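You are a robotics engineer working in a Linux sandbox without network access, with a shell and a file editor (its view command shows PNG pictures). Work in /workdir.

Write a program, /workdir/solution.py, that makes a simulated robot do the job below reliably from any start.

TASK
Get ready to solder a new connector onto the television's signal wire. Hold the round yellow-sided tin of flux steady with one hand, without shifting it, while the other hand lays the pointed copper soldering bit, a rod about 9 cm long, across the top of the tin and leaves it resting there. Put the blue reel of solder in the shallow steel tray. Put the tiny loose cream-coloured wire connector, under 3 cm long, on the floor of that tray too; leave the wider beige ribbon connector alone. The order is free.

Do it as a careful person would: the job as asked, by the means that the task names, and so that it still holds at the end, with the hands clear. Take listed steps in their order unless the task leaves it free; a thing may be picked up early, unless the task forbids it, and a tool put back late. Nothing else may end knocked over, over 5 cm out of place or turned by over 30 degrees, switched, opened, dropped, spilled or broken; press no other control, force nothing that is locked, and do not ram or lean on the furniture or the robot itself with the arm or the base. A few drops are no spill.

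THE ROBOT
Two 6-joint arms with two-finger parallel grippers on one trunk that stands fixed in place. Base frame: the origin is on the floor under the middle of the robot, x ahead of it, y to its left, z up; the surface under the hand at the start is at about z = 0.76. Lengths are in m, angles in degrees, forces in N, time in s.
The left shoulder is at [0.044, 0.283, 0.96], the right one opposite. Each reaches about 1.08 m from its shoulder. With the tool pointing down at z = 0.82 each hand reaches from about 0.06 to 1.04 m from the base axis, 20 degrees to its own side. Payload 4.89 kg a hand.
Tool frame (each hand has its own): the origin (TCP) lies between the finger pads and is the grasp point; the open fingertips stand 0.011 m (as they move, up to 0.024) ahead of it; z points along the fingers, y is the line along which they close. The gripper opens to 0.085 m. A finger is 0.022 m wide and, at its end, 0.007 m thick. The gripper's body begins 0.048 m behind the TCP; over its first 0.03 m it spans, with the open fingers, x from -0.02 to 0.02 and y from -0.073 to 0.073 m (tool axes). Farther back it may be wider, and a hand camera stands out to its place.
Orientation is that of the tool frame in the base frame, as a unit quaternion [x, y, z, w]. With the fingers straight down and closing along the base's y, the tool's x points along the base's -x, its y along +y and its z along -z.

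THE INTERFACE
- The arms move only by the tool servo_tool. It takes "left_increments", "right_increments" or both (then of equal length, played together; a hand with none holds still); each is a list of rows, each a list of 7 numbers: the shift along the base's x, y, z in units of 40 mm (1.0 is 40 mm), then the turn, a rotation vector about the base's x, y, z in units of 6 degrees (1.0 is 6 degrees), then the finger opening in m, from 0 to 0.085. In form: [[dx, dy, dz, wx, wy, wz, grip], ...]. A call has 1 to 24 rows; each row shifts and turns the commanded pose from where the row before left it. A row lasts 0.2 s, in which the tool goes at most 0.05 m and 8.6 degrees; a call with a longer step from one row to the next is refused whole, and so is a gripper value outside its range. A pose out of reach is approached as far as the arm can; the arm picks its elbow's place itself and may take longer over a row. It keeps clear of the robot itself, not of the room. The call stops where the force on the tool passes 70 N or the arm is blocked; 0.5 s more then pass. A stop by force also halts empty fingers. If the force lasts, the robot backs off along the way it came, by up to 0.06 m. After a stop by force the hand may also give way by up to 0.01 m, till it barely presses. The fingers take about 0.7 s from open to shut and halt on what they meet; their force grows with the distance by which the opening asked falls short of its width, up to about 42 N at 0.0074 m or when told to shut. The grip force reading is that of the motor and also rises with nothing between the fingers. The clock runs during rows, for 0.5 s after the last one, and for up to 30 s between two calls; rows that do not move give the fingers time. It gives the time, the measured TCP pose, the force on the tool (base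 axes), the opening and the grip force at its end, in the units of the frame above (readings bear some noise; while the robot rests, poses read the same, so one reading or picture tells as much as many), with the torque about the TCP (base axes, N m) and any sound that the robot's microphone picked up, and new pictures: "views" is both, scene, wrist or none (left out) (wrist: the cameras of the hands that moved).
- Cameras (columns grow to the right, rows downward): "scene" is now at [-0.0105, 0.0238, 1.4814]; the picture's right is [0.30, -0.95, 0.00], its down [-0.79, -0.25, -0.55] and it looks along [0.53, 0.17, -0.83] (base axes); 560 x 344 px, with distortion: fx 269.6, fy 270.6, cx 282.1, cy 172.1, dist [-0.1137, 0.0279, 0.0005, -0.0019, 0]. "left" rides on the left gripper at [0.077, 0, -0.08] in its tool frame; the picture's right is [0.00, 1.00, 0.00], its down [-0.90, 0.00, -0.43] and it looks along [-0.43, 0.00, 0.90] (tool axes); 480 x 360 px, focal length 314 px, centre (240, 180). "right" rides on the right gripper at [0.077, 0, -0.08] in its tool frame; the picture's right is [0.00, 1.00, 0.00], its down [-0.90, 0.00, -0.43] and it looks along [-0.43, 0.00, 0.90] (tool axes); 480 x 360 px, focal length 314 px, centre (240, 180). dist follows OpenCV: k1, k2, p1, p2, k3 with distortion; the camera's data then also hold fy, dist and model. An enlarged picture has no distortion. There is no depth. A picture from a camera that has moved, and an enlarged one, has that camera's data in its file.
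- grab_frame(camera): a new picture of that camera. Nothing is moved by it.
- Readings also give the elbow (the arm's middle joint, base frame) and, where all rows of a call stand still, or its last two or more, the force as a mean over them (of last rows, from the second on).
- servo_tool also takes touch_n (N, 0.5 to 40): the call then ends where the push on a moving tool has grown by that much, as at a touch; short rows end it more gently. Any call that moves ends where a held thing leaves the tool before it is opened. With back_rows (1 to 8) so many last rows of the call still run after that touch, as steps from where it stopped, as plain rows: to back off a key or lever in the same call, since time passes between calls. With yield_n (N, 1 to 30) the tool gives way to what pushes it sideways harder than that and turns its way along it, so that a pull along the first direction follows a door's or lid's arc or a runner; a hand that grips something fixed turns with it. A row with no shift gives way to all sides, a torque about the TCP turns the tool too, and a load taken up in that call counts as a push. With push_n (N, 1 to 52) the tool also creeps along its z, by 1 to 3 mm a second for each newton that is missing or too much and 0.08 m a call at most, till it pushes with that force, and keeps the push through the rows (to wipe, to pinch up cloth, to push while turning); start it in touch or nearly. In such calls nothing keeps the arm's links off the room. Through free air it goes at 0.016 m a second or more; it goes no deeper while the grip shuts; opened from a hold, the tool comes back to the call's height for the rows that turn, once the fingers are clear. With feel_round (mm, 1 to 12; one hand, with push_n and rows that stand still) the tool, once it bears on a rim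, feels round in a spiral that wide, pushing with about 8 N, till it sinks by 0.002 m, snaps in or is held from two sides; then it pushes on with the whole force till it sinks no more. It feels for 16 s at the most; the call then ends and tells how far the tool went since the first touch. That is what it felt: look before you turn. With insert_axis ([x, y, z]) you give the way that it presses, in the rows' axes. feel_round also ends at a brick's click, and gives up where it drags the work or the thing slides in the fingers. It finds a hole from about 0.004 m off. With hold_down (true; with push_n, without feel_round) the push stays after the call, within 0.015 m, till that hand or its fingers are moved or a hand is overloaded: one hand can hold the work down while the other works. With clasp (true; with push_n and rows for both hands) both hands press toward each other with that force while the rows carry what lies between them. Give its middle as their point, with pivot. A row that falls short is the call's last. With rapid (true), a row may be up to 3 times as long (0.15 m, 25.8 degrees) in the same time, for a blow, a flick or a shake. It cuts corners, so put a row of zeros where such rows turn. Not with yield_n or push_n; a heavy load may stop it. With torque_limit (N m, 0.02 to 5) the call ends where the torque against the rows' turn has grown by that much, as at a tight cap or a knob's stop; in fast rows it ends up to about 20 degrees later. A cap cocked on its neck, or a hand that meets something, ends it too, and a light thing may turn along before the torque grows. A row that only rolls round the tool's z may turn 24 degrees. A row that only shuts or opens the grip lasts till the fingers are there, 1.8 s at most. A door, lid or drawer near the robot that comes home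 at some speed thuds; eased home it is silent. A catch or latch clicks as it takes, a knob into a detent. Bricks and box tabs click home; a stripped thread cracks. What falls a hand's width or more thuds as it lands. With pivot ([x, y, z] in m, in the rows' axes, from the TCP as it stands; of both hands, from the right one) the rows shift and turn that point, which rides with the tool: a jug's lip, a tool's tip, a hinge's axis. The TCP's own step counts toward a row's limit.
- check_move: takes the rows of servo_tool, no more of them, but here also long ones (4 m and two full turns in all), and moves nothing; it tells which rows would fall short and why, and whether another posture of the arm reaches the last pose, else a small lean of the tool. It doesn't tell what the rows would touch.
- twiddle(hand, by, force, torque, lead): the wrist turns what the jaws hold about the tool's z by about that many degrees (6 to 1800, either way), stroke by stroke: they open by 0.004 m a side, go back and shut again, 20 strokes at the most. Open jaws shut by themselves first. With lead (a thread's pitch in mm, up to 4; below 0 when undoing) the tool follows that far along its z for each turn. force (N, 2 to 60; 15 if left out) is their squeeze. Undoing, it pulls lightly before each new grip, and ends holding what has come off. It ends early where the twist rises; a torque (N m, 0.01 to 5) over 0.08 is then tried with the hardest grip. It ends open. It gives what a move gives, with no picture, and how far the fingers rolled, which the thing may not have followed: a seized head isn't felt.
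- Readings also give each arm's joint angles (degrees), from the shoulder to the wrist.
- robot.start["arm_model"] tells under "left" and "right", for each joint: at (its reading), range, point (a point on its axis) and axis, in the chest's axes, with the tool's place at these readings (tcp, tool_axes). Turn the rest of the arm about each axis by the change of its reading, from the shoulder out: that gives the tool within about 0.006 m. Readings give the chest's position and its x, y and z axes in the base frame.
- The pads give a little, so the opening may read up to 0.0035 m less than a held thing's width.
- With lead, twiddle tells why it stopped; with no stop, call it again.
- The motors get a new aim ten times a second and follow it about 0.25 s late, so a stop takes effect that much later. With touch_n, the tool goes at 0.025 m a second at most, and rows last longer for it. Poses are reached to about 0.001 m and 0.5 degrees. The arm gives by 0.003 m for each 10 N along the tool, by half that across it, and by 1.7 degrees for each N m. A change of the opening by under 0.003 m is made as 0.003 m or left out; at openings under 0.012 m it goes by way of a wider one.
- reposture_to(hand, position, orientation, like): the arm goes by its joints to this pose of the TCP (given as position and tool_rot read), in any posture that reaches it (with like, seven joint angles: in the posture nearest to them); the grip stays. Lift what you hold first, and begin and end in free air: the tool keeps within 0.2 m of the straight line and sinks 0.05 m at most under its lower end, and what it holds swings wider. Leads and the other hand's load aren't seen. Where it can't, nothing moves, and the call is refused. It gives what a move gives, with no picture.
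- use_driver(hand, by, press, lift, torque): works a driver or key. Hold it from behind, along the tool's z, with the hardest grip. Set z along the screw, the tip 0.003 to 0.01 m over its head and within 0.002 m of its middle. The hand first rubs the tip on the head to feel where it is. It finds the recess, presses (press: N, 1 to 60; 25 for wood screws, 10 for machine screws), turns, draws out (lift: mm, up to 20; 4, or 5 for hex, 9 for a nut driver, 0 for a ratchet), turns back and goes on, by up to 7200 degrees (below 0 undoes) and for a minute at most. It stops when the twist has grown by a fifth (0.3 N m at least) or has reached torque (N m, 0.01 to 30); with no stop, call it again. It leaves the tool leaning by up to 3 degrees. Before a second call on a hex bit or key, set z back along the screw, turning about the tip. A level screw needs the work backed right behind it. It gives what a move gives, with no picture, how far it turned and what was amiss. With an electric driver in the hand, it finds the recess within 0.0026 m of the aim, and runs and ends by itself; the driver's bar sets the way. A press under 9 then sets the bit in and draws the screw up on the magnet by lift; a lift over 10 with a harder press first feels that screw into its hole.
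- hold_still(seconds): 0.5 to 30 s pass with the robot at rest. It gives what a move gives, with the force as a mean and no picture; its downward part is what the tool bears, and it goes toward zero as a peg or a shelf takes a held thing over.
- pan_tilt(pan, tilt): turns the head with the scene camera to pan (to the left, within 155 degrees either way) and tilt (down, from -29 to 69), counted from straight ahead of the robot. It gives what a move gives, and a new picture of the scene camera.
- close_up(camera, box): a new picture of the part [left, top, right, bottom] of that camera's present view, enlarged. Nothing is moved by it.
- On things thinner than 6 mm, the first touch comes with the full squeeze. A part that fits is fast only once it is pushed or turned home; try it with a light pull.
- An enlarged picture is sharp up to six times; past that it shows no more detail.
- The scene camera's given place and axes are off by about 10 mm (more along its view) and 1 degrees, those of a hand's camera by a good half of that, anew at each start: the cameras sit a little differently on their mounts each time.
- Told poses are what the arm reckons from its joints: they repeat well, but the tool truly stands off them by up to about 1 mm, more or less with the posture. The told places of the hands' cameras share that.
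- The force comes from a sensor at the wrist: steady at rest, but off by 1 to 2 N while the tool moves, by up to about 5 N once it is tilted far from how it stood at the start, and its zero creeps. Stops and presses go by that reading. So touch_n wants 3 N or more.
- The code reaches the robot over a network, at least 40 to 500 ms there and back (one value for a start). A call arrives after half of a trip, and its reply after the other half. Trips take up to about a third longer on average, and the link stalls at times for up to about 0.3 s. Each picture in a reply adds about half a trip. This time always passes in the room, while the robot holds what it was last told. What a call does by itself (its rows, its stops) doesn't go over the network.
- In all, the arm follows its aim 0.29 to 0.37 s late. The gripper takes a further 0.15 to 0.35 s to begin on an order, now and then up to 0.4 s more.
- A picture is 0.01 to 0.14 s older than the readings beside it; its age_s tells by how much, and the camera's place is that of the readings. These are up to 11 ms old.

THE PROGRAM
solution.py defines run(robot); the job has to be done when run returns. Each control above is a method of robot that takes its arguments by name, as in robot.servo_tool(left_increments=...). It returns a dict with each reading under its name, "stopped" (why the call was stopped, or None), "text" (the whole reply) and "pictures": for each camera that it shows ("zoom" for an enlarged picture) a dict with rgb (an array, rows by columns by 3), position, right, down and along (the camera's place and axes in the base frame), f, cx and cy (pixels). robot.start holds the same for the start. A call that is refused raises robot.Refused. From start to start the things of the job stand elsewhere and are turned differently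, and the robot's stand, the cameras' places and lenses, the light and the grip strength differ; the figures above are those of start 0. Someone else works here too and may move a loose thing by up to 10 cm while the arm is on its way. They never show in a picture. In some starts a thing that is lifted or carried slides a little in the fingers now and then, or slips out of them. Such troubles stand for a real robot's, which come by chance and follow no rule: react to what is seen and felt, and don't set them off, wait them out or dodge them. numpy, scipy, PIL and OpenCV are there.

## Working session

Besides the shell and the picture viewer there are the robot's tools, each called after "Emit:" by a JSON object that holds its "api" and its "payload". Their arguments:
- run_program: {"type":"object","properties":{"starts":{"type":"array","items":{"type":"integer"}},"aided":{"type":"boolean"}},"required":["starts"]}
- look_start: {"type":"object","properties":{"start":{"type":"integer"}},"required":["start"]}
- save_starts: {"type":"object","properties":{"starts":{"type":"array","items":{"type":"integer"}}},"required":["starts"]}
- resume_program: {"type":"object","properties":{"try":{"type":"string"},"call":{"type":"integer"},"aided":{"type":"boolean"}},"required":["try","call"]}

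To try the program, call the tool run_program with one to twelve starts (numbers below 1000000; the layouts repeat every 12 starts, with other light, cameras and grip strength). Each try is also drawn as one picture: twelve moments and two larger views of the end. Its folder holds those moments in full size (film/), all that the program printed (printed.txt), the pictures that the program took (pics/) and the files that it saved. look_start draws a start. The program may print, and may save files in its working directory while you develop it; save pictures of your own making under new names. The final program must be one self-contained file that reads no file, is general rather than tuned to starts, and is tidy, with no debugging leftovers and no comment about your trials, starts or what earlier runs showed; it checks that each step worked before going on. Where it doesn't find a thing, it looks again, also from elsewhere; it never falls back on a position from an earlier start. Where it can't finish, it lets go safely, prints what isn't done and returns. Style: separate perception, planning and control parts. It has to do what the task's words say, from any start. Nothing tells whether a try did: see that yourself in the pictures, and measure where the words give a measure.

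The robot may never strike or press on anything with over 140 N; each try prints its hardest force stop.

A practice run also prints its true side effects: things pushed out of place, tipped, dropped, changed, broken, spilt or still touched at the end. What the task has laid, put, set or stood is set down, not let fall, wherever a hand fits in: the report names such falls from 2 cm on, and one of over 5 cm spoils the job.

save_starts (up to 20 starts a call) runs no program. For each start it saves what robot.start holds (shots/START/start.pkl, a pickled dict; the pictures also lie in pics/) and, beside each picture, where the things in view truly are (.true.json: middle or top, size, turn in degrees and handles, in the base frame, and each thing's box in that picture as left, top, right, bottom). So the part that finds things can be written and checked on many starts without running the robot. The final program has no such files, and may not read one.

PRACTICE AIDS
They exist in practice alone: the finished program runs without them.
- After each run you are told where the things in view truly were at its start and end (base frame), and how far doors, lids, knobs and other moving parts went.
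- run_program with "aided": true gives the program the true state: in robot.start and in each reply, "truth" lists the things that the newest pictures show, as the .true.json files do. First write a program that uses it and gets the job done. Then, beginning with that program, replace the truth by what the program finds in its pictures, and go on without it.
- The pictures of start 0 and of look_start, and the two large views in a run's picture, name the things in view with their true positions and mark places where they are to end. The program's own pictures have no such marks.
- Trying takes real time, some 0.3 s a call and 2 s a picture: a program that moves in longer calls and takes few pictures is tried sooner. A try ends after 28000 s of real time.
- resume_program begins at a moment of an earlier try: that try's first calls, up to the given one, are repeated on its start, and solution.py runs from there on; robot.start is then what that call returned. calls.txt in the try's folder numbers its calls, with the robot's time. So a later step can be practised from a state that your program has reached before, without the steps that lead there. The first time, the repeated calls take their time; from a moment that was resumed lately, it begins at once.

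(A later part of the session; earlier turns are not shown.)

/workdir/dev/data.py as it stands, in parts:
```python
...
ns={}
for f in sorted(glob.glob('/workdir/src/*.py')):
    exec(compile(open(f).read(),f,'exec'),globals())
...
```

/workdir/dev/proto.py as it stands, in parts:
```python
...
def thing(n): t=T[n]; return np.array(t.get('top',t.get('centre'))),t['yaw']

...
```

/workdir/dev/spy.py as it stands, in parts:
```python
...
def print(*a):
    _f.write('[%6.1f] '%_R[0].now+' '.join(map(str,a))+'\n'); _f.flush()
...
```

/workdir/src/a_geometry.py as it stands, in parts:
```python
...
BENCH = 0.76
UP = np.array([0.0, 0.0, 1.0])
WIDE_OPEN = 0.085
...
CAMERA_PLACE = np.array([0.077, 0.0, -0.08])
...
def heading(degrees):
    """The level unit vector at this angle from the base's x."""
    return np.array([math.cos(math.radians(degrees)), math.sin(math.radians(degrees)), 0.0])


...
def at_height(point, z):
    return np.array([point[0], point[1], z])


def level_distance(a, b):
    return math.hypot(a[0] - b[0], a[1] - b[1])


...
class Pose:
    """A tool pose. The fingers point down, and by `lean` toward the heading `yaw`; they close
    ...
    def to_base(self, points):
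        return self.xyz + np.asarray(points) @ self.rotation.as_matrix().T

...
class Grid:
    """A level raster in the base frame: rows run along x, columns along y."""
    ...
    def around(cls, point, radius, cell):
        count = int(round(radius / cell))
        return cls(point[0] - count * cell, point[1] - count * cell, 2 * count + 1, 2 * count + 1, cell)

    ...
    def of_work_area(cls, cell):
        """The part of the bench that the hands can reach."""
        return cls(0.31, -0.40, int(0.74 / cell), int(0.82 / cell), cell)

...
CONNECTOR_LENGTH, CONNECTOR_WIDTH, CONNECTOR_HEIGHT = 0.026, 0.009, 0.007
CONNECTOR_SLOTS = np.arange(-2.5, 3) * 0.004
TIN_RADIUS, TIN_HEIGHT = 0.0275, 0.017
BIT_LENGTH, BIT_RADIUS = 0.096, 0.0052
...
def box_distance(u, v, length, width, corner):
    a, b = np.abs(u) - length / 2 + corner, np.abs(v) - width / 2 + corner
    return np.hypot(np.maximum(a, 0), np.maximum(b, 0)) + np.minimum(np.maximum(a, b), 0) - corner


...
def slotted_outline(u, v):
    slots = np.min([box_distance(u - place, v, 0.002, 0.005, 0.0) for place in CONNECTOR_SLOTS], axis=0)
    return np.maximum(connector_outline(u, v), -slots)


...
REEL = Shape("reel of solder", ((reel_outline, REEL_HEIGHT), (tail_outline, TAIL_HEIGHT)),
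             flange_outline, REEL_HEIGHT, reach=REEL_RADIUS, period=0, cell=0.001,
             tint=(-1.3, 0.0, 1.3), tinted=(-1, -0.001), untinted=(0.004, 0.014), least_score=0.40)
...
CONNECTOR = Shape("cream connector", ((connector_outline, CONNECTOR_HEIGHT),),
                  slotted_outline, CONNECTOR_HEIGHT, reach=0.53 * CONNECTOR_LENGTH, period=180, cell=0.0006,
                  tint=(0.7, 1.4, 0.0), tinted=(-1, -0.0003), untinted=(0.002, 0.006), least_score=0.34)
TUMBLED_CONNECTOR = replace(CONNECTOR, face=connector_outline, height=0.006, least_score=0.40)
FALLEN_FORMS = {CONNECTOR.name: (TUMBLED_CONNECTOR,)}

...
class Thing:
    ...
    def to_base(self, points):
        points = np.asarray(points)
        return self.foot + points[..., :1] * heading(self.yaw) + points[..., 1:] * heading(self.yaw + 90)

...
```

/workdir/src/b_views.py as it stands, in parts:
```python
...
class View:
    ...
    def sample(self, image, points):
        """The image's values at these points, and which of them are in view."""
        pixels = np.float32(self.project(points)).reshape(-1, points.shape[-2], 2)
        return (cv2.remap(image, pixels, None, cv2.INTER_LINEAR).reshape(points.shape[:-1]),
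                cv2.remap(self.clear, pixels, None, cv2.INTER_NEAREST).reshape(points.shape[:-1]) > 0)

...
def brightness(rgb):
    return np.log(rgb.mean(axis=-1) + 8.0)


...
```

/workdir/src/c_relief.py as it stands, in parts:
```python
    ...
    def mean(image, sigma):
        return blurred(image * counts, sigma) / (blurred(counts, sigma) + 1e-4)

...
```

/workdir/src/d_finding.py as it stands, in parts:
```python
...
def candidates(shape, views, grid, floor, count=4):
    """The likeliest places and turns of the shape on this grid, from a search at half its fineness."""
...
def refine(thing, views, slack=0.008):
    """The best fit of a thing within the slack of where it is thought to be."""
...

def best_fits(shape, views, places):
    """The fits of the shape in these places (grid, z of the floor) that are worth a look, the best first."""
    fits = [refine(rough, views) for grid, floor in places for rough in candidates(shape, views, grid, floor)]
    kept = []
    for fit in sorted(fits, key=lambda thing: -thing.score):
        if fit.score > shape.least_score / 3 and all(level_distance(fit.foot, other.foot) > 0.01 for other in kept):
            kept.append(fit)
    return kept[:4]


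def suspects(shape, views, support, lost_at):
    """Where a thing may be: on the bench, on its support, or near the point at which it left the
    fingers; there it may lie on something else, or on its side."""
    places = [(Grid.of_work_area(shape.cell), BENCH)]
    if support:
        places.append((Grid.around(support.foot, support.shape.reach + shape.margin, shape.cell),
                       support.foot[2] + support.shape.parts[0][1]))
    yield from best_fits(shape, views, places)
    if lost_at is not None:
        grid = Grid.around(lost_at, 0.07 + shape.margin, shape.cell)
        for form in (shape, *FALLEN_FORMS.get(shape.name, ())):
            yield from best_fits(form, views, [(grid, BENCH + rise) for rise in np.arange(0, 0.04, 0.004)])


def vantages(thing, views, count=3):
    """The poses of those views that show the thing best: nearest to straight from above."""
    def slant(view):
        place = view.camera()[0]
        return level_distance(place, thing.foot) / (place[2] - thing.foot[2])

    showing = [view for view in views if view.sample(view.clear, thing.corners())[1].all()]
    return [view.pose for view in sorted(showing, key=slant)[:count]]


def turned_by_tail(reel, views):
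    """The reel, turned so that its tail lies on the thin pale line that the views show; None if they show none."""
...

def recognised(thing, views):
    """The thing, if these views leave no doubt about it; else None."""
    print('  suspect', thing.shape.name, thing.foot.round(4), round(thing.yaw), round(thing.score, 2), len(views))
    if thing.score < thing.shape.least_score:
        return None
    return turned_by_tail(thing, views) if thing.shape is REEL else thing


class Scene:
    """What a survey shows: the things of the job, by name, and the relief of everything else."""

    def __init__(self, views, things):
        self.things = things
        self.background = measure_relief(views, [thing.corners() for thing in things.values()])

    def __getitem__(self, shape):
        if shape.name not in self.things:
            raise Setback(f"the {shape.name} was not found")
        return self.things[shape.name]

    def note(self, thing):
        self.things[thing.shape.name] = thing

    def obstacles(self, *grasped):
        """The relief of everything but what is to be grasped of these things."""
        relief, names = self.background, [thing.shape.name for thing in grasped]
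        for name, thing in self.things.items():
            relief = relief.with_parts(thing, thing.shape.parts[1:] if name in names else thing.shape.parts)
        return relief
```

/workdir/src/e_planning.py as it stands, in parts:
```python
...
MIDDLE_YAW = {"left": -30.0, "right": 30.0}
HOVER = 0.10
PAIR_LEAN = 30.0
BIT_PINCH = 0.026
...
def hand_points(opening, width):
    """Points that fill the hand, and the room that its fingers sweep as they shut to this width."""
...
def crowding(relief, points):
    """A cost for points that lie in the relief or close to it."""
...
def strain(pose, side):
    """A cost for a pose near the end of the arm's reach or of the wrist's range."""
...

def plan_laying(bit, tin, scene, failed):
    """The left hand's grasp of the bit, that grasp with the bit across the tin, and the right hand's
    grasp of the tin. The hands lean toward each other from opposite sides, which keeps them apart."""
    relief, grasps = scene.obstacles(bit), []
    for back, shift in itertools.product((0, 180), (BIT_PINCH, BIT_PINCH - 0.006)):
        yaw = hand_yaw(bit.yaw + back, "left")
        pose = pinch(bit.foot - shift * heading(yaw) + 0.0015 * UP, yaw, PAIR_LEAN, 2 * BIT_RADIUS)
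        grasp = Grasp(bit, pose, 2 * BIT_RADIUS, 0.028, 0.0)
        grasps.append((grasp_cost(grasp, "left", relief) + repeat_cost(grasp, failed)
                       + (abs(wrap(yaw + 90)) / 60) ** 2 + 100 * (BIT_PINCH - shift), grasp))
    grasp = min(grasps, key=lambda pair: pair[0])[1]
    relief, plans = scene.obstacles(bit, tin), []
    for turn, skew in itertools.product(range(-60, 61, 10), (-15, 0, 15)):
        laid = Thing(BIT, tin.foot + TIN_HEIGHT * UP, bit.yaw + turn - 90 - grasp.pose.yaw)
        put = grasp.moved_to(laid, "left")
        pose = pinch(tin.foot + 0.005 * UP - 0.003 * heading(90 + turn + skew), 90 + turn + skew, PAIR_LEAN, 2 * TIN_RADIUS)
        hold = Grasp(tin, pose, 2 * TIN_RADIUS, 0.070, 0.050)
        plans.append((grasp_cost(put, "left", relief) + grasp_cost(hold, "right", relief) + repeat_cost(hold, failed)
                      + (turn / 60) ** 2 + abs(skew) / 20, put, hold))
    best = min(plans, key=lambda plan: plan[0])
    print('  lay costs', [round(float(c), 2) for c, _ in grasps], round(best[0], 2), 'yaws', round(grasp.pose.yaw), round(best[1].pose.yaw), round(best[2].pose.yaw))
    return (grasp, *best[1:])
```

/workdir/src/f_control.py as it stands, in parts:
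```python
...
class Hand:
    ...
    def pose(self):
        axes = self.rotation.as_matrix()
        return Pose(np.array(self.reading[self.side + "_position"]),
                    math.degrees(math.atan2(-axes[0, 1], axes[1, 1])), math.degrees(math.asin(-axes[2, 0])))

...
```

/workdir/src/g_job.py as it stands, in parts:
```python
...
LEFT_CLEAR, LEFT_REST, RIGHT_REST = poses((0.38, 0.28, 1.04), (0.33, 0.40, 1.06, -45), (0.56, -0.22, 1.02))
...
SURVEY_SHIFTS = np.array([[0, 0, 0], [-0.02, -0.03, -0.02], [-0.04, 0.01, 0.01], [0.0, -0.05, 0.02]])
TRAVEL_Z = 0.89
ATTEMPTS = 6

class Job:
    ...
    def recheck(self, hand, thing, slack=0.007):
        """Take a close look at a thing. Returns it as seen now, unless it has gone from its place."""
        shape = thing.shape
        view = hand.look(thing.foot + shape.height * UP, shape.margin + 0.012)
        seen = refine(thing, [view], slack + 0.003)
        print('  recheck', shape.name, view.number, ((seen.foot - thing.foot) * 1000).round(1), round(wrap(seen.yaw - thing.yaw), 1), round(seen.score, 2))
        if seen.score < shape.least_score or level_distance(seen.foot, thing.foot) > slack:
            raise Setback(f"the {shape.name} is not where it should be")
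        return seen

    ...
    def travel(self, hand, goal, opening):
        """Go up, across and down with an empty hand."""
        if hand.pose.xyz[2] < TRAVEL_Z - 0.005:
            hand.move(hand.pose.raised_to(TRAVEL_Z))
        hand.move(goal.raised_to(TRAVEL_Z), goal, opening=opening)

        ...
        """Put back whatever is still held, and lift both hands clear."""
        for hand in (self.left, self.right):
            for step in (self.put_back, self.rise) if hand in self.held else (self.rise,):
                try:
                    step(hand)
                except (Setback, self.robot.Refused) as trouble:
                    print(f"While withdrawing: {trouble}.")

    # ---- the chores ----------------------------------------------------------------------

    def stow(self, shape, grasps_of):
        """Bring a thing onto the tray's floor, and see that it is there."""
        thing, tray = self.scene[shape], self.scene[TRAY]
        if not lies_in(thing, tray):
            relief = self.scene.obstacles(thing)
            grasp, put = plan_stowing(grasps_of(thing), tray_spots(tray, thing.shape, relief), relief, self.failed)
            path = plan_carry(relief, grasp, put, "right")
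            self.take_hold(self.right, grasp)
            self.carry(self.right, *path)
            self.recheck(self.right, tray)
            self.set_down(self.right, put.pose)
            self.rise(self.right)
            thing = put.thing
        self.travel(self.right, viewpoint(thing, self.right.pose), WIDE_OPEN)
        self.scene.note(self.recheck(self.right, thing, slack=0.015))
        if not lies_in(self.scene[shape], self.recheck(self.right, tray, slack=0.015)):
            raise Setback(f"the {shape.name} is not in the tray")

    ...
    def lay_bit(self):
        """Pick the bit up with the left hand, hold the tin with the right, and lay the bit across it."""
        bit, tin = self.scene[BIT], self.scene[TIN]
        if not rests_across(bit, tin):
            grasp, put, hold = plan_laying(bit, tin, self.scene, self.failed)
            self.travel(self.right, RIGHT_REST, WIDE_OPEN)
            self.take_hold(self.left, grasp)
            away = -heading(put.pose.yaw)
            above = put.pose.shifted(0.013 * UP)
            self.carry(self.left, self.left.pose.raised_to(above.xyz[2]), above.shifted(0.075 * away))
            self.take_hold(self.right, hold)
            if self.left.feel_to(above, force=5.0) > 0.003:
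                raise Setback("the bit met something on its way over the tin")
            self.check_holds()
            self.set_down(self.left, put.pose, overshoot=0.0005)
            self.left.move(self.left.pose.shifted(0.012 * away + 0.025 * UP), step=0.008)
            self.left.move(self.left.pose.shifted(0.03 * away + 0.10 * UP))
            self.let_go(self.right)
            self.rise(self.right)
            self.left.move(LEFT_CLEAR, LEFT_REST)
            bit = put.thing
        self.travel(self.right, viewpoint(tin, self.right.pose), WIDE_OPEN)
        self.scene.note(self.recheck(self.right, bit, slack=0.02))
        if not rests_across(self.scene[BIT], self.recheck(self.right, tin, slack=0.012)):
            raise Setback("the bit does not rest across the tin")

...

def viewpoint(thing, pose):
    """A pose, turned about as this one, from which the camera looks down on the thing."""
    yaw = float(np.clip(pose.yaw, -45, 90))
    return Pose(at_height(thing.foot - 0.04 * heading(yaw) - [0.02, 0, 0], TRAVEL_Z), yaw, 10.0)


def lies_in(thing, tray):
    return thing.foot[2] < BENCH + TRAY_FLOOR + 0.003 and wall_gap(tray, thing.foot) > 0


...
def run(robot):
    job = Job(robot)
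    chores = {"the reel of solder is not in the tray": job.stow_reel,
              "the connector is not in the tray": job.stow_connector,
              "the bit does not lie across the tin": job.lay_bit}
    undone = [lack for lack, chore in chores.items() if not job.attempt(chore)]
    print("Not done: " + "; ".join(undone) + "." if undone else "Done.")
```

```bash
cd /workdir && cat > dev/ed.py <<'EOF'
def sub(f,a,b):
    f='/workdir/src/'+f; s=open(f).read(); assert s.count(a)==1,(f,a,s.count(a)); open(f,'w').write(s.replace(a,b))
def between(f,a,b,new):
    f='/workdir/src/'+f; s=open(f).read(); assert s.count(a)==1,(f,a,s.count(a)); i=s.index(a); j=s.index(b,i) if b else len(s); open(f,'w').write(s[:i]+new+s[j:])
A,B,C,D,E,F,G='a_geometry.py b_views.py c_relief.py d_finding.py e_planning.py f_control.py g_job.py'.split()
EOF
python3 - <<'EOF'
exec(open('/workdir/dev/ed.py').read())
between(D,'def best_fits(','def vantages(','''def suspects(shape, views, support, lost_at):
    """The likeliest fits of a thing, the best first. It may be on the bench or on its support; near the
    point at which it left the fingers, it may also lie on something else, or on its side."""
    usual, unusual = [(Grid.of_work_area(shape.cell), BENCH)], []
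    if support:
        usual.append((Grid.around(support.foot, support.shape.reach + shape.margin, shape.cell),
                      support.foot[2] + support.shape.parts[0][1]))
    if lost_at is not None:
        unusual = [(Grid.around(lost_at, 0.07 + shape.margin, shape.cell), BENCH + rise)
                   for rise in np.arange(0, 0.04, 0.004)]
    floors = [floor for _, floor in usual]
    for form, places in ((shape, usual + unusual), *((form, unusual) for form in FALLEN_FORMS.get(shape, ()))):
        fits = [refine(rough, views) for grid, floor in places for rough in candidates(form, views, grid, floor)]
        kept = []
        for fit in sorted(fits, key=lambda fit: -fit.score * (1.0 if fit.foot[2] in floors else 0.85)):
            if fit.score > 0.1 and all(level_distance(fit.foot, other.foot) > 0.01 for other in kept):
                kept.append(fit)
        yield from kept[:5]


''')
between(D,'def recognised(','class Scene','''def shows_slots(connector, views):
    """Whether the views show the row of dark slots that sets the connector apart from other pale things."""
    along = (np.arange(48) - 23.5) * 0.0005
    strip = np.stack(np.broadcast_arrays(along, np.linspace(-0.0015, 0.0015, 5)[:, None]), -1)
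    showing = 0
    for view in views:
        light, seen = view.sample(brightness(view.rgb), connector.to_base(strip) + CONNECTOR_HEIGHT * UP)
        profile = light.mean(axis=0) - light.mean()
        ripple = abs(np.mean(profile * np.exp(2j * np.pi * along / SLOT_PITCH))) * math.sqrt(2)
        showing += seen.all() and ripple > max(0.7 * profile.std(), 0.04)
    return showing >= min(len(views), 2)


def beyond_doubt(thing, views):
    return thing.score >= thing.shape.least_score and (thing.shape is not CONNECTOR or shows_slots(thing, views))


def recognised(thing, views):
    """The thing with its turn, if these views leave no doubt about either; else None."""
    print('  suspect', thing.shape.name, thing.foot.round(4), round(thing.yaw), round(thing.score, 2), len(views))
    if not beyond_doubt(thing, views):
        return None
    return turned_by_tail(thing, views) if thing.shape is REEL else thing


''')
sub(A,'untinted=(0.002, 0.006), least_score=0.34)','untinted=(0.002, 0.006), least_score=0.12)')
sub(A,'FALLEN_FORMS = {CONNECTOR.name:','FALLEN_FORMS = {CONNECTOR:')
sub(A,'height=0.006, least_score=0.40)','height=0.006, least_score=0.45)')
sub(A,'CONNECTOR_SLOTS = np.arange(-2.5, 3) * 0.004\n','SLOT_PITCH = 0.004\n')
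sub(A,'box_distance(u - place, v, 0.002, 0.005, 0.0) for place in CONNECTOR_SLOTS]','box_distance(u - n * SLOT_PITCH, v, 0.002, 0.005, 0.0) for n in np.arange(-2.5, 3)]')
sub(G,'if seen.score < shape.least_score or level_distance','if not beyond_doubt(seen, [view]) or level_distance')
between(G,'def viewpoint(','def lies_in','')
sub(E,'def plan_laying(','''def plan_viewpoint(thing, relief, yaw_now):
    """A pose from which the right hand's camera has a free sight of the thing."""
    rim = thing.to_base(thing.shape.rim) + thing.shape.height * UP

    def cost(pose):
        sight = np.linspace(rim, pose.to_base(CAMERA_PLACE), 50).reshape(-1, 3)
        return (crowding(relief, sight) + crowding(relief, pose.to_base(hand_points(WIDE_OPEN, WIDE_OPEN)))
                + strain(pose, "right") + abs(pose.yaw - yaw_now) / 200)

    return min((Pose(at_height(thing.foot - 0.04 * heading(yaw), TRAVEL_Z), yaw, 10.0) for yaw in range(-90, 121, 15)),
               key=cost)


def plan_laying(''')
sub(E,'HOVER = 0.10\n','HOVER, TRAVEL_Z = 0.10, 0.89\n')
sub(G,'TRAVEL_Z = 0.89\n','')
sub(G,'''        self.travel(self.right, viewpoint(thing, self.right.pose), WIDE_OPEN)
        self.scene.note(self.recheck(self.right, thing, slack=0.015))
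        if not lies_in(self.scene[shape], self.recheck(self.right, tray, slack=0.015)):
''','''        self.travel(self.right, plan_viewpoint(thing, relief, self.right.pose.yaw), WIDE_OPEN)
        self.scene.note(self.recheck(self.right, thing, slack=0.015))
        if not lies_in(self.scene[shape], self.recheck(self.right, tray, slack=0.015)):
''')
sub(G,'''        if not lies_in(thing, tray):
            relief = self.scene.obstacles(thing)
''','''        relief = self.scene.obstacles(thing)
        if not lies_in(thing, tray):
''')
sub(G,'self.travel(self.right, viewpoint(tin, self.right.pose), WIDE_OPEN)','self.travel(self.right, plan_viewpoint(tin, self.scene.obstacles(bit, tin), self.right.pose.yaw), WIDE_OPEN)')
sub(G,'''    print("Not done: "''','''    job.park()
    print("Not done: "''')
sub(G,'''    # ---- the chores ---''','''    def park(self):
        try:
            self.travel(self.right, RIGHT_REST, WIDE_OPEN)
        except (Setback, self.robot.Refused) as trouble:
            print(f"While parking: {trouble}.")

    # ---- the chores ---''')
EOF
dev/build.sh dev
```

```text
1274 solution.py
```

Emit:
{"api": "run_program", "payload": {"starts": [18,19,20,21,22,23]}}

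```text
start 18: the program ran to its end; ended at 576 s after 302 calls; force stops 0; side effects: none; picture: runs/015_start18/film.png
truly, at the start (base frame, m): flux tin middle [0.559, 0.038, 0.77], turned 67.0 degrees; copper soldering bit middle [0.46, 0.118, 0.765], turned -90.0 degrees; solder reel middle [0.72, -0.012, 0.773], turned -96.0 degrees; parts tray top [0.86, -0.22, 0.763], turned -95.0 degrees; anode lead middle [0.683, 0.27, 0.897]; yoke harness middle [0.652, 0.317, 0.867]; opened television middle [0.644, 0.358, 0.926], turned -57.0 degrees; neck board harness middle [0.566, 0.292, 0.874]; TV main board middle [0.647, 0.244, 0.807], turned -57.0 degrees; far socket switch middle [0.505, -0.377, 0.798], turned to -10.0 degrees (shut -10.0, open 10.0); black plug adapter middle [0.449, -0.386, 0.812], turned -30.0 degrees; middle socket switch middle [0.467, -0.355, 0.798], turned to -10.0 degrees (shut -10.0, open 10.0); heat sink middle [0.566, -0.326, 0.775], turned -40.0 degrees; orange iron plug middle [0.416, -0.36, 0.808], turned -30.0 degrees; soldering iron middle [0.5, -0.329, 0.773], turned -33.0 degrees; extension board middle [0.457, -0.372, 0.778], turned -30.0 degrees
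truly, at the end (base frame, m): flux tin middle [0.559, 0.038, 0.77], turned 67.0 degrees; copper soldering bit middle [0.46, 0.118, 0.765], turned -90.0 degrees; solder reel middle [0.857, -0.224, 0.777], turned -93.0 degrees; parts tray top [0.86, -0.22, 0.763], turned -95.0 degrees; cream wire connector middle [0.843, -0.249, 0.767], turned -110.0 degrees; ribbon connector middle [0.591, 0.129, 0.769], turned -13.0 degrees; pink high-voltage wire middle [0.597, 0.11, 0.766]; white signal wire middle [0.562, 0.039, 0.765]; silver remote middle [0.434, 0.163, 0.661], turned -120.0 degrees; AA battery middle [0.372, 0.172, 0.674], turned -113.0 degrees; TV main board middle [0.647, 0.244, 0.807], turned -57.0 degrees; AA battery middle [0.358, 0.178, 0.674], turned -113.0 degrees; grey remote middle [0.348, 0.136, 0.674], turned -113.0 degrees; AV jack board middle [0.443, -0.062, 0.772], turned -7.0 degrees; scrap circuit board middle [0.395, 0.153, 0.649], turned -94.0 degrees; bench drawer middle [0.394, 0.055, 0.662], slid to 0.216 (shut 0.0, open 0.33)
truly, parts that move: far socket switch turns from -10 (shut) to 10 (open) degrees: -10 at the start, -10 to -10 on the way, -10 at the end; middle socket switch turns from -10 (shut) to 10 (open) degrees: -10 at the start, -10 to -10 on the way, -10 at the end; red slider slides from 0 (shut) to 12 (open) mm: -0 at the start, -0 to -0 on the way, -0 at the end; tester switch turns from -10 (shut) to 10 (open) degrees: -10 at the start, -10 to -10 on the way, -10 at the end; black test button slides from 0 (shut) to 1 (open) mm: -0 at the start, -0 to -0 on the way, -0 at the end; sprung battery contact slides from 0 (shut) to 4 (open) mm: -0 at the start, -0 to -0 on the way, -0 at the end; bench drawer slides from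 0 (shut) to 330 (open) mm: 216 at the start, 216 to 216 on the way, 216 at the end; red power key slides from 0 (shut) to 1 (open) mm: -0 at the start, -0 to -0 on the way, -0 at the end

start 19: the program ran to its end; ended at 199 s after 89 calls; force stops 0; side effects: none; picture: runs/015_start19/film.png
truly, at the start (base frame, m): flux tin middle [0.53, 0.11, 0.77], turned 53.0 degrees; copper soldering bit middle [0.51, 0.218, 0.765], turned -90.0 degrees; solder reel middle [0.757, 0.076, 0.773], turned 2.0 degrees; parts tray top [0.91, -0.12, 0.763], turned -95.0 degrees; cream wire connector middle [0.622, 0.093, 0.763], turned -173.0 degrees; neck board harness middle [0.616, 0.392, 0.874]; anode lead middle [0.733, 0.37, 0.897]; yoke harness middle [0.702, 0.417, 0.867]; TV main board middle [0.697, 0.344, 0.807], turned -57.0 degrees; far socket switch middle [0.555, -0.277, 0.798], turned to -10.0 degrees (shut -10.0, open 10.0); black plug adapter middle [0.499, -0.286, 0.812], turned -30.0 degrees; middle socket switch middle [0.517, -0.255, 0.798], turned to -10.0 degrees (shut -10.0, open 10.0); ribbon connector middle [0.641, 0.229, 0.769], turned -13.0 degrees; heat sink middle [0.616, -0.226, 0.775], turned -40.0 degrees; red slider middle [0.546, -0.145, 0.774], slid to -0.0 (shut 0.0, open 0.012); orange iron plug middle [0.466, -0.26, 0.808], turned -30.0 degrees
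truly, at the end (base frame, m): flux tin middle [0.529, 0.11, 0.77], turned 52.0 degrees; copper soldering bit middle [0.531, 0.11, 0.782], turned -91.0 degrees; solder reel middle [0.908, -0.124, 0.777], turned -89.0 degrees; parts tray top [0.91, -0.12, 0.763], turned -95.0 degrees; cream wire connector middle [0.892, -0.15, 0.767], turned -110.0 degrees; black plug adapter middle [0.499, -0.286, 0.812], turned -30.0 degrees; orange iron plug middle [0.466, -0.26, 0.808], turned -30.0 degrees; middle socket switch middle [0.517, -0.255, 0.798], turned to -10.0 degrees (shut -10.0, open 10.0); far socket switch middle [0.555, -0.277, 0.798], turned to -10.0 degrees (shut -10.0, open 10.0); near socket switch middle [0.481, -0.234, 0.798], turned to -10.0 degrees (shut -10.0, open 10.0); soldering iron middle [0.55, -0.229, 0.773], turned -33.0 degrees; extension board middle [0.507, -0.272, 0.778], turned -30.0 degrees; heat sink middle [0.616, -0.226, 0.775], turned -40.0 degrees; red slider middle [0.546, -0.145, 0.774], slid to -0.0 (shut 0.0, open 0.012); screw middle [0.554, -0.177, 0.762], turned 150.0 degrees; silver capacitor middle [0.511, -0.171, 0.767], turned -60.0 degrees
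truly, parts that move: far socket switch turns from -10 (shut) to 10 (open) degrees: -10 at the start, -10 to -10 on the way, -10 at the end; middle socket switch turns from -10 (shut) to 10 (open) degrees: -10 at the start, -10 to -10 on the way, -10 at the end; red slider slides from 0 (shut) to 12 (open) mm: -0 at the start, -0 to -0 on the way, -0 at the end; tester switch turns from -10 (shut) to 10 (open) degrees: -10 at the start, -10 to -10 on the way, -10 at the end; black test button slides from 0 (shut) to 1 (open) mm: -0 at the start, -0 to -0 on the way, -0 at the end; sprung battery contact slides from 0 (shut) to 4 (open) mm: -0 at the start, -0 to -0 on the way, -0 at the end; near socket switch turns from -10 (shut) to 10 (open) degrees: -10 at the start, -10 to -10 on the way, -10 at the end; red power key slides from 0 (shut) to 1 (open) mm: -0 at the start, -0 to -0 on the way, -0 at the end

start 20: the program ran to its end; ended at 200 s after 89 calls; force stops 0; side effects: none; picture: runs/015_start20/film.png
truly, at the start (base frame, m): flux tin middle [0.529, 0.061, 0.77], turned -86.0 degrees; copper soldering bit middle [0.51, 0.168, 0.765], turned -90.0 degrees; solder reel middle [0.711, 0.029, 0.773], turned -130.0 degrees; parts tray top [0.91, -0.17, 0.763], turned -95.0 degrees; cream wire connector middle [0.607, 0.111, 0.763], turned -106.0 degrees; opened television middle [0.694, 0.408, 0.926], turned -57.0 degrees; neck board harness middle [0.616, 0.342, 0.874]; yoke harness middle [0.702, 0.367, 0.867]; anode lead middle [0.733, 0.32, 0.897]; far socket switch middle [0.555, -0.327, 0.798], turned to -10.0 degrees (shut -10.0, open 10.0); TV main board middle [0.697, 0.294, 0.807], turned -57.0 degrees; red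 slider middle [0.546, -0.195, 0.774], slid to -0.0 (shut 0.0, open 0.012); middle socket switch middle [0.517, -0.305, 0.798], turned to -10.0 degrees (shut -10.0, open 10.0); heat sink middle [0.616, -0.276, 0.775], turned -40.0 degrees; black plug adapter middle [0.499, -0.336, 0.812], turned -30.0 degrees; screw middle [0.585, -0.227, 0.762], turned -140.0 degrees
truly, at the end (base frame, m): flux tin middle [0.528, 0.059, 0.77], turned -84.0 degrees; copper soldering bit middle [0.53, 0.058, 0.782], turned -88.0 degrees; solder reel middle [0.909, -0.174, 0.777], turned -93.0 degrees; parts tray top [0.91, -0.17, 0.763], turned -95.0 degrees; cream wire connector middle [0.892, -0.2, 0.767], turned -111.0 degrees; black plug adapter middle [0.499, -0.336, 0.812], turned -30.0 degrees; middle socket switch middle [0.517, -0.305, 0.798], turned to -10.0 degrees (shut -10.0, open 10.0); orange iron plug middle [0.466, -0.31, 0.808], turned -30.0 degrees; near socket switch middle [0.481, -0.284, 0.798], turned to -10.0 degrees (shut -10.0, open 10.0); far socket switch middle [0.555, -0.327, 0.798], turned to -10.0 degrees (shut -10.0, open 10.0); red slider middle [0.546, -0.195, 0.774], slid to -0.0 (shut 0.0, open 0.012); soldering iron middle [0.55, -0.279, 0.773], turned -33.0 degrees; slide switch middle [0.548, -0.196, 0.765], turned -4.0 degrees; silver capacitor middle [0.511, -0.221, 0.767], turned -60.0 degrees; screw middle [0.554, -0.227, 0.762], turned 150.0 degrees; heat sink middle [0.616, -0.276, 0.775], turned -40.0 degrees
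truly, parts that move: far socket switch turns from -10 (shut) to 10 (open) degrees: -10 at the start, -10 to -10 on the way, -10 at the end; red slider slides from 0 (shut) to 12 (open) mm: -0 at the start, -0 to -0 on the way, -0 at the end; middle socket switch turns from -10 (shut) to 10 (open) degrees: -10 at the start, -10 to -10 on the way, -10 at the end; black test button slides from 0 (shut) to 1 (open) mm: -0 at the start, -0 to -0 on the way, -0 at the end; tester switch turns from -10 (shut) to 10 (open) degrees: -10 at the start, -10 to -10 on the way, -10 at the end; sprung battery contact slides from 0 (shut) to 4 (open) mm: -0 at the start, -0 to -0 on the way, -0 at the end; bench drawer slides from 0 (shut) to 330 (open) mm: 216 at the start, 216 to 216 on the way, 216 at the end; near socket switch turns from -10 (shut) to 10 (open) degrees: -10 at the start, -10 to -10 on the way, -10 at the end

start 21: the program ran to its end; ended at 168 s after 90 calls; force stops 0; side effects: none; picture: runs/015_start21/film.png
truly, at the start (base frame, m): flux tin middle [0.49, 0.062, 0.769], turned 160.0 degrees; copper soldering bit middle [0.46, 0.168, 0.765], turned -90.0 degrees; solder reel middle [0.671, 0.032, 0.773], turned -138.0 degrees; parts tray top [0.86, -0.17, 0.763], turned -95.0 degrees; cream wire connector middle [0.582, -0.016, 0.763], turned -97.0 degrees; anode lead middle [0.683, 0.32, 0.897]; neck board harness middle [0.566, 0.342, 0.874]; yoke harness middle [0.652, 0.367, 0.867]; TV main board middle [0.647, 0.294, 0.807], turned -57.0 degrees; tester switch middle [0.687, -0.135, 0.795], turned to -10.0 degrees (shut -10.0, open 10.0); disc capacitor middle [0.562, -0.184, 0.762], turned -70.0 degrees; disc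 capacitor middle [0.545, -0.173, 0.762], turned -150.0 degrees; red slider middle [0.496, -0.195, 0.774], slid to -0.0 (shut 0.0, open 0.012); screw middle [0.556, -0.145, 0.762], turned 100.0 degrees; black jumper wire middle [0.542, -0.178, 0.761]; disc capacitor middle [0.529, -0.179, 0.762], turned 157.0 degrees
truly, at the end (base frame, m): flux tin middle [0.49, 0.063, 0.769], turned 158.0 degrees; copper soldering bit middle [0.492, 0.062, 0.782], turned -91.0 degrees; solder reel middle [0.86, -0.173, 0.777], turned -93.0 degrees; parts tray top [0.86, -0.17, 0.763], turned -95.0 degrees; cream wire connector middle [0.843, -0.199, 0.767], turned -140.0 degrees; far socket switch middle [0.505, -0.327, 0.798], turned to -10.0 degrees (shut -10.0, open 10.0); heat sink middle [0.566, -0.276, 0.775], turned -40.0 degrees; middle socket switch middle [0.467, -0.305, 0.798], turned to -10.0 degrees (shut -10.0, open 10.0); red slider middle [0.496, -0.195, 0.774], slid to -0.0 (shut 0.0, open 0.012); black plug adapter middle [0.449, -0.336, 0.812], turned -30.0 degrees; screw middle [0.535, -0.227, 0.762], turned -140.0 degrees; disc capacitor middle [0.562, -0.184, 0.762], turned -70.0 degrees; disc capacitor middle [0.545, -0.173, 0.762], turned -150.0 degrees; black jumper wire middle [0.542, -0.178, 0.761]; slide switch middle [0.498, -0.196, 0.765], turned -4.0 degrees; disc capacitor middle [0.529, -0.179, 0.762], turned 157.0 degrees
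truly, parts that move: tester switch turns from -10 (shut) to 10 (open) degrees: -10 at the start, -10 to -10 on the way, -10 at the end; red slider slides from 0 (shut) to 12 (open) mm: -0 at the start, -0 to -0 on the way, -0 at the end; far socket switch turns from -10 (shut) to 10 (open) degrees: -10 at the start, -10 to -10 on the way, -10 at the end; black test button slides from 0 (shut) to 1 (open) mm: -0 at the start, -0 to -0 on the way, -0 at the end; sprung battery contact slides from 0 (shut) to 4 (open) mm: -0 at the start, -0 to -0 on the way, -0 at the end; bench drawer slides from 0 (shut) to 330 (open) mm: 216 at the start, 216 to 216 on the way, 216 at the end; middle socket switch turns from -10 (shut) to 10 (open) degrees: -10 at the start, -10 to -10 on the way, -10 at the end

start 22: the program ran to its end; ended at 472 s after 239 calls; force stops 0; side effects: none; picture: runs/015_start22/film.png
truly, at the start (base frame, m): flux tin middle [0.522, 0.129, 0.769], turned -22.0 degrees; copper soldering bit middle [0.46, 0.218, 0.765], turned -90.0 degrees; solder reel middle [0.664, 0.062, 0.773], turned -166.0 degrees; parts tray top [0.86, -0.12, 0.763], turned -95.0 degrees; cream wire connector middle [0.595, 0.089, 0.763], turned -6.0 degrees; anode lead middle [0.683, 0.37, 0.897]; neck board harness middle [0.566, 0.392, 0.874]; yoke harness middle [0.652, 0.417, 0.867]; opened television middle [0.644, 0.458, 0.926], turned -57.0 degrees; TV main board middle [0.647, 0.344, 0.807], turned -57.0 degrees; red speaker wire middle [0.544, 0.537, 0.781]; heat sink middle [0.566, -0.226, 0.775], turned -40.0 degrees; tester switch middle [0.687, -0.085, 0.795], turned to -10.0 degrees (shut -10.0, open 10.0); far socket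 switch middle [0.505, -0.277, 0.798], turned to -10.0 degrees (shut -10.0, open 10.0); AV line tester middle [0.7, -0.12, 0.777], turned -86.0 degrees; middle socket switch middle [0.467, -0.255, 0.798], turned to -10.0 degrees (shut -10.0, open 10.0)
truly, at the end (base frame, m): flux tin middle [0.521, 0.128, 0.77], turned -22.0 degrees; copper soldering bit middle [0.52, 0.119, 0.782], turned -89.0 degrees; solder reel middle [0.859, -0.121, 0.777], turned 84.0 degrees; parts tray top [0.86, -0.12, 0.763], turned -95.0 degrees; cream wire connector middle [0.871, -0.093, 0.767], turned 40.0 degrees; far socket switch middle [0.505, -0.277, 0.798], turned to -10.0 degrees (shut -10.0, open 10.0); black plug adapter middle [0.449, -0.286, 0.812], turned -30.0 degrees; middle socket switch middle [0.467, -0.255, 0.798], turned to -10.0 degrees (shut -10.0, open 10.0); heat sink middle [0.566, -0.226, 0.775], turned -40.0 degrees; orange iron plug middle [0.416, -0.26, 0.808], turned -30.0 degrees; near socket switch middle [0.431, -0.234, 0.798], turned to -10.0 degrees (shut -10.0, open 10.0); soldering iron middle [0.5, -0.229, 0.773], turned -33.0 degrees; red slider middle [0.496, -0.145, 0.774], slid to -0.0 (shut 0.0, open 0.012); screw middle [0.504, -0.177, 0.762], turned 150.0 degrees; extension board middle [0.457, -0.272, 0.778], turned -30.0 degrees; disc capacitor middle [0.562, -0.134, 0.762], turned -70.0 degrees
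truly, parts that move: tester switch turns from -10 (shut) to 10 (open) degrees: -10 at the start, -10 to -10 on the way, -10 at the end; far socket switch turns from -10 (shut) to 10 (open) degrees: -10 at the start, -10 to -10 on the way, -10 at the end; middle socket switch turns from -10 (shut) to 10 (open) degrees: -10 at the start, -10 to -10 on the way, -10 at the end; near socket switch turns from -10 (shut) to 10 (open) degrees: -10 at the start, -10 to -10 on the way, -10 at the end; red slider slides from 0 (shut) to 12 (open) mm: -0 at the start, -0 to -0 on the way, -0 at the end; black test button slides from 0 (shut) to 1 (open) mm: -0 at the start, -0 to -0 on the way, -0 at the end; sprung battery contact slides from 0 (shut) to 4 (open) mm: -0 at the start, -0 to -0 on the way, -0 at the end; bench drawer slides from 0 (shut) to 330 (open) mm: 216 at the start, 216 to 216 on the way, 216 at the end

start 23: the program ran to its end; ended at 186 s after 89 calls; force stops 0; side effects: none; picture: runs/015_start23/film.png
truly, at the start (base frame, m): flux tin middle [0.504, 0.058, 0.768], turned -90.0 degrees; copper soldering bit middle [0.46, 0.168, 0.765], turned -90.0 degrees; solder reel middle [0.691, 0.008, 0.773], turned 160.0 degrees; parts tray top [0.86, -0.17, 0.763], turned -95.0 degrees; cream wire connector middle [0.441, 0.061, 0.763], turned -100.0 degrees; neck board harness middle [0.566, 0.342, 0.874]; anode lead middle [0.683, 0.32, 0.897]; red slider middle [0.496, -0.195, 0.774], slid to -0.0 (shut 0.0, open 0.012); yoke harness middle [0.652, 0.367, 0.867]; slide switch middle [0.498, -0.196, 0.765], turned -4.0 degrees; disc capacitor middle [0.529, -0.179, 0.762], turned 157.0 degrees; middle socket switch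 middle [0.467, -0.305, 0.798], turned to -10.0 degrees (shut -10.0, open 10.0); disc capacitor middle [0.528, -0.165, 0.762], turned 180.0 degrees; disc capacitor middle [0.545, -0.173, 0.762], turned -150.0 degrees; black jumper wire middle [0.542, -0.178, 0.761]; screw middle [0.52, -0.153, 0.762], turned 131.0 degrees
truly, at the end (base frame, m): flux tin middle [0.505, 0.059, 0.768], turned -90.0 degrees; copper soldering bit middle [0.503, 0.058, 0.781], turned -91.0 degrees; solder reel middle [0.864, -0.17, 0.777], turned 83.0 degrees; parts tray top [0.86, -0.17, 0.763], turned -95.0 degrees; cream wire connector middle [0.875, -0.143, 0.767], turned -140.0 degrees; far socket switch middle [0.505, -0.327, 0.798], turned to -10.0 degrees (shut -10.0, open 10.0); heat sink middle [0.566, -0.276, 0.775], turned -40.0 degrees; middle socket switch middle [0.467, -0.305, 0.798], turned to -10.0 degrees (shut -10.0, open 10.0); red slider middle [0.496, -0.195, 0.774], slid to -0.0 (shut 0.0, open 0.012); black plug adapter middle [0.449, -0.336, 0.812], turned -30.0 degrees; screw middle [0.535, -0.227, 0.762], turned -140.0 degrees; disc capacitor middle [0.562, -0.184, 0.762], turned -70.0 degrees; disc capacitor middle [0.545, -0.173, 0.762], turned -150.0 degrees; black jumper wire middle [0.542, -0.178, 0.761]; slide switch middle [0.498, -0.196, 0.765], turned -4.0 degrees; disc capacitor middle [0.529, -0.179, 0.762], turned 157.0 degrees
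truly, parts that move: red slider slides from 0 (shut) to 12 (open) mm: -0 at the start, -0 to -0 on the way, -0 at the end; middle socket switch turns from -10 (shut) to 10 (open) degrees: -10 at the start, -10 to -10 on the way, -10 at the end; far socket switch turns from -10 (shut) to 10 (open) degrees: -10 at the start, -10 to -10 on the way, -10 at the end; tester switch turns from -10 (shut) to 10 (open) degrees: -10 at the start, -10 to -10 on the way, -10 at the end; black test button slides from 0 (shut) to 1 (open) mm: -0 at the start, -0 to -0 on the way, -0 at the end; sprung battery contact slides from 0 (shut) to 4 (open) mm: -0 at the start, -0 to -0 on the way, -0 at the end; bench drawer slides from 0 (shut) to 330 (open) mm: 216 at the start, 216 to 216 on the way, 216 at the end
```

```bash
cd /workdir; echo == 18; grep -v -e suspect -e carry -e tail runs/015_start18/log.txt | cut -c1-150 | tail -n +13 | head -40; echo == 22; grep -v -e suspect -e carry -e tail runs/015_start22/log.txt | cut -c1-150; grep -h 'recheck cream' runs/015_start{19,20,21,23}/log.txt
```

```text
== 18
[ 101.6]   recheck tray 19 [ 3.4 -1.   0. ] 0.0 0.63
[ 104.7]   set down, above plan 0.0030 0.0088
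[ 110.3]   recheck cream connector 20 [0.1 1.4 0. ] 0.0 0.58
[ 110.3]   recheck tray 21 [ 3.4 -1.   0. ] 0.0 0.72
[ 110.3]   lay costs [0.05, 0.65, 9.46, 10.06] 0.09 yaws -90 -90 90
[ 116.5]   recheck copper bit 22 [0.5 4.4 0. ] -0.9 0.71
[ 117.9]   recheck copper bit 23 [0.5 8.5 0. ] -0.9 0.7
[ 117.9] Setback: the copper bit is not where it should be.
[ 183.2]   lay costs [0.05, 0.65, 9.14, 9.74] 0.09 yaws -90 -90 90
[ 198.9]   recheck copper bit 40 [0.4 4.8 0. ] -0.9 0.72
[ 200.2]   recheck copper bit 41 [0.5 9.3 0. ] -0.9 0.69
[ 200.2] Setback: the copper bit is not where it should be.
[ 291.8]   lay costs [0.05, 0.65, 9.14, 9.74] 0.09 yaws -90 -90 90
[ 310.3]   recheck copper bit 70 [0.3 4.5 0. ] -0.9 0.72
[ 311.7]   recheck copper bit 71 [0.5 8.8 0. ] -0.9 0.7
[ 311.7] Setback: the copper bit is not where it should be.
[ 381.3]   lay costs [0.05, 0.65, 9.14, 9.74] 0.09 yaws -90 -90 90
[ 400.1]   recheck copper bit 89 [0.1 4.4 0. ] 0.0 0.73
[ 401.5]   recheck copper bit 90 [0.1 8.8 0. ] 0.0 0.72
[ 401.5] Setback: the copper bit is not where it should be.
[ 464.6]   lay costs [0.05, 0.65, 9.14, 9.74] 0.09 yaws -90 -90 90
[ 483.0]   recheck copper bit 106 [0.2 4.5 0. ] -0.9 0.73
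[ 484.4]   recheck copper bit 107 [0.2 8.8 0. ] -0.9 0.71
[ 484.4] Setback: the copper bit is not where it should be.
[ 550.8]   lay costs [0.05, 0.65, 9.14, 9.74] 0.09 yaws -90 -90 90
[ 570.6]   recheck copper bit 124 [0.8 4.7 0. ] -0.9 0.72
[ 572.0]   recheck copper bit 125 [0.6 8.7 0. ] -0.9 0.7
[ 572.0] Setback: the copper bit is not where it should be.
[ 576.3] Not done: the bit does not lie across the tin.
[ 576.3] END real 606 s, calls 302, pictures 126
== 22
[  28.8]   plan cost 0.87 pick 0.14 spot 0.30 yaw 82 -> -27 lean 0 opening 0.054 at [ 0.856 -0.134  0.763] 85
[  63.0]   recheck reel of solder 12 [0.  0.5 0. ] 0.0 0.73
[  64.2]   recheck reel of solder 13 [0.2 0.6 0. ] 0.0 0.74
[  70.2]   grip reel of solder short 0.0009 0.0369 39.5
[  75.3]   recheck tray 14 [2.9 0.2 0. ] 0.7 0.52
[  78.5]   set down, above plan 0.0019 0.0369
[  84.1]   recheck reel of solder 15 [ 2.3 -2.3  0. ] 0.0 0.71
[  84.1]   recheck tray 16 [2.  0.7 0. ] 2.0 0.59
[  84.1]   plan cost 1.61 pick 0.22 spot 0.04 yaw -6 -> 40 lean 12 opening 0.022 at [ 0.872 -0.094  0.763] 220
[  89.9]   recheck cream connector 17 [0.3 0.1 0. ] 0.0 0.55
[  91.2]   recheck cream connector 18 [0.6 0.1 0. ] 0.0 0.57
[  97.1]   grip cream connector short 0.0008 0.0091 29.4
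[ 100.5] STOP call 51 stopped in row 15 (right hand): the held thing left the tool; the commanded pose is now the measured one
[ 100.5] Setback: the held thing slipped out of the fingers.
[ 136.0]   plan cost 1.61 pick 0.20 spot 0.04 yaw 26 -> 40 lean 12 opening 0.022 at [ 0.872 -0.093  0.763] 400
[ 168.9]   recheck cream connector 31 [0.2 0.2 0. ] 0.0 0.57
[ 170.2]   recheck cream connector 32 [0.4 0.4 0. ] 0.0 0.57
[ 175.7]   grip cream connector short 0.0004 0.0087 29.6
[ 179.6]   recheck tray 33 [3.5 0.3 0. ] 0.0 0.71
[ 182.6]   set down, above plan 0.0012 0.0087
[ 188.2]   recheck cream connector 34 [ 0.6 -0.5  0. ] 0.0 0.35
[ 188.2]   recheck tray 35 [0.3 0.2 0. ] 0.0 0.65
[ 188.2]   lay costs [0.05, 0.65, 9.14, 9.74] 0.09 yaws -90 -90 90
[ 193.7]   recheck copper bit 36 [0.2 0.8 0. ] 0.0 0.73
[ 195.1]   recheck copper bit 37 [0.1 1.6 0. ] 0.0 0.72
[ 200.4]   grip copper bit short 0.0004 0.0099 40.0
[ 201.9] STOP call 107 stopped in row 5 (left hand): the held thing left the tool; the commanded pose is now the measured one
[ 201.9] Setback: the held thing slipped out of the fingers.
[ 288.5]   lay costs [0.06, 0.66, 8.68, 9.28] 0.09 yaws -95 -90 90
[ 321.6]   recheck copper bit 62 [0.3 1.1 0. ] 0.0 0.73
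[ 322.9]   recheck copper bit 63 [0.2 2.3 0. ] 0.0 0.72
[ 328.5]   grip copper bit short 0.0007 0.0103 39.6
[ 329.9] STOP call 170 stopped in row 5 (left hand): the held thing left the tool; the commanded pose is now the measured one
[ 329.9] Setback: the held thing slipped out of the fingers.
[ 395.4]   lay costs [0.1, 0.7, 8.06, 8.69] 0.09 yaws -101 -90 90
[ 428.3]   recheck copper bit 81 [0.1 0.6 0. ] 0.9 0.73
[ 429.7]   recheck copper bit 82 [-0.   1.7  0. ] 0.0 0.72
[ 435.7]   grip copper bit short 0.0006 0.0099 40.3
[ 440.9]   recheck tin of flux 83 [ 1.1 -1.5  0. ] 0.0 0.61
[ 442.1]   recheck tin of flux 84 [ 0.3 -1.9  0. ] 0.0 0.58
[ 448.0]   grip tin of flux short 0.0006 0.054 15.3
[ 454.2]   set down, above plan 0.0009 0.0099
[ 468.1]   recheck copper bit 85 [-1.3 -5.5  0. ] 0.9 0.59
[ 468.1]   recheck tin of flux 86 [-0.6 -2.3  0. ] 0.0 0.43
[ 471.8] Done.
[ 471.8] END real 509 s, calls 239, pictures 87
[ 109.0]   recheck cream connector 17 [-0.  -0.2  0. ] 0.0 0.58
[ 111.1]   recheck cream connector 18 [-0.1 -0.1  0. ] 0.0 0.57
[ 137.2]   recheck cream connector 20 [-0.   1.2  0. ] 0.0 0.6
[ 108.4]   recheck cream connector 17 [-0.3 -0.3  0. ] 0.0 0.57
[ 110.6]   recheck cream connector 18 [-0.4  0.1  0. ] 0.0 0.6
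[ 137.9]   recheck cream connector 20 [-0.6  0.9  0. ] 0.0 0.59
[  91.9]   recheck cream connector 17 [-0.7 -0.   0. ] 0.0 0.61
[  93.3]   recheck cream connector 18 [-0.8 -0.2  0. ] 0.0 0.59
[ 116.4]   recheck cream connector 20 [-0.   1.8  0. ] 0.0 0.62
[ 101.7]   recheck cream connector 17 [-0.1  0.1  0. ] 0.0 0.59
[ 103.5]   recheck cream connector 18 [0.2 0.3 0. ] 0.0 0.57
[ 129.6]   recheck cream connector 20 [0.8 0.  0. ] 0.0 0.47
```

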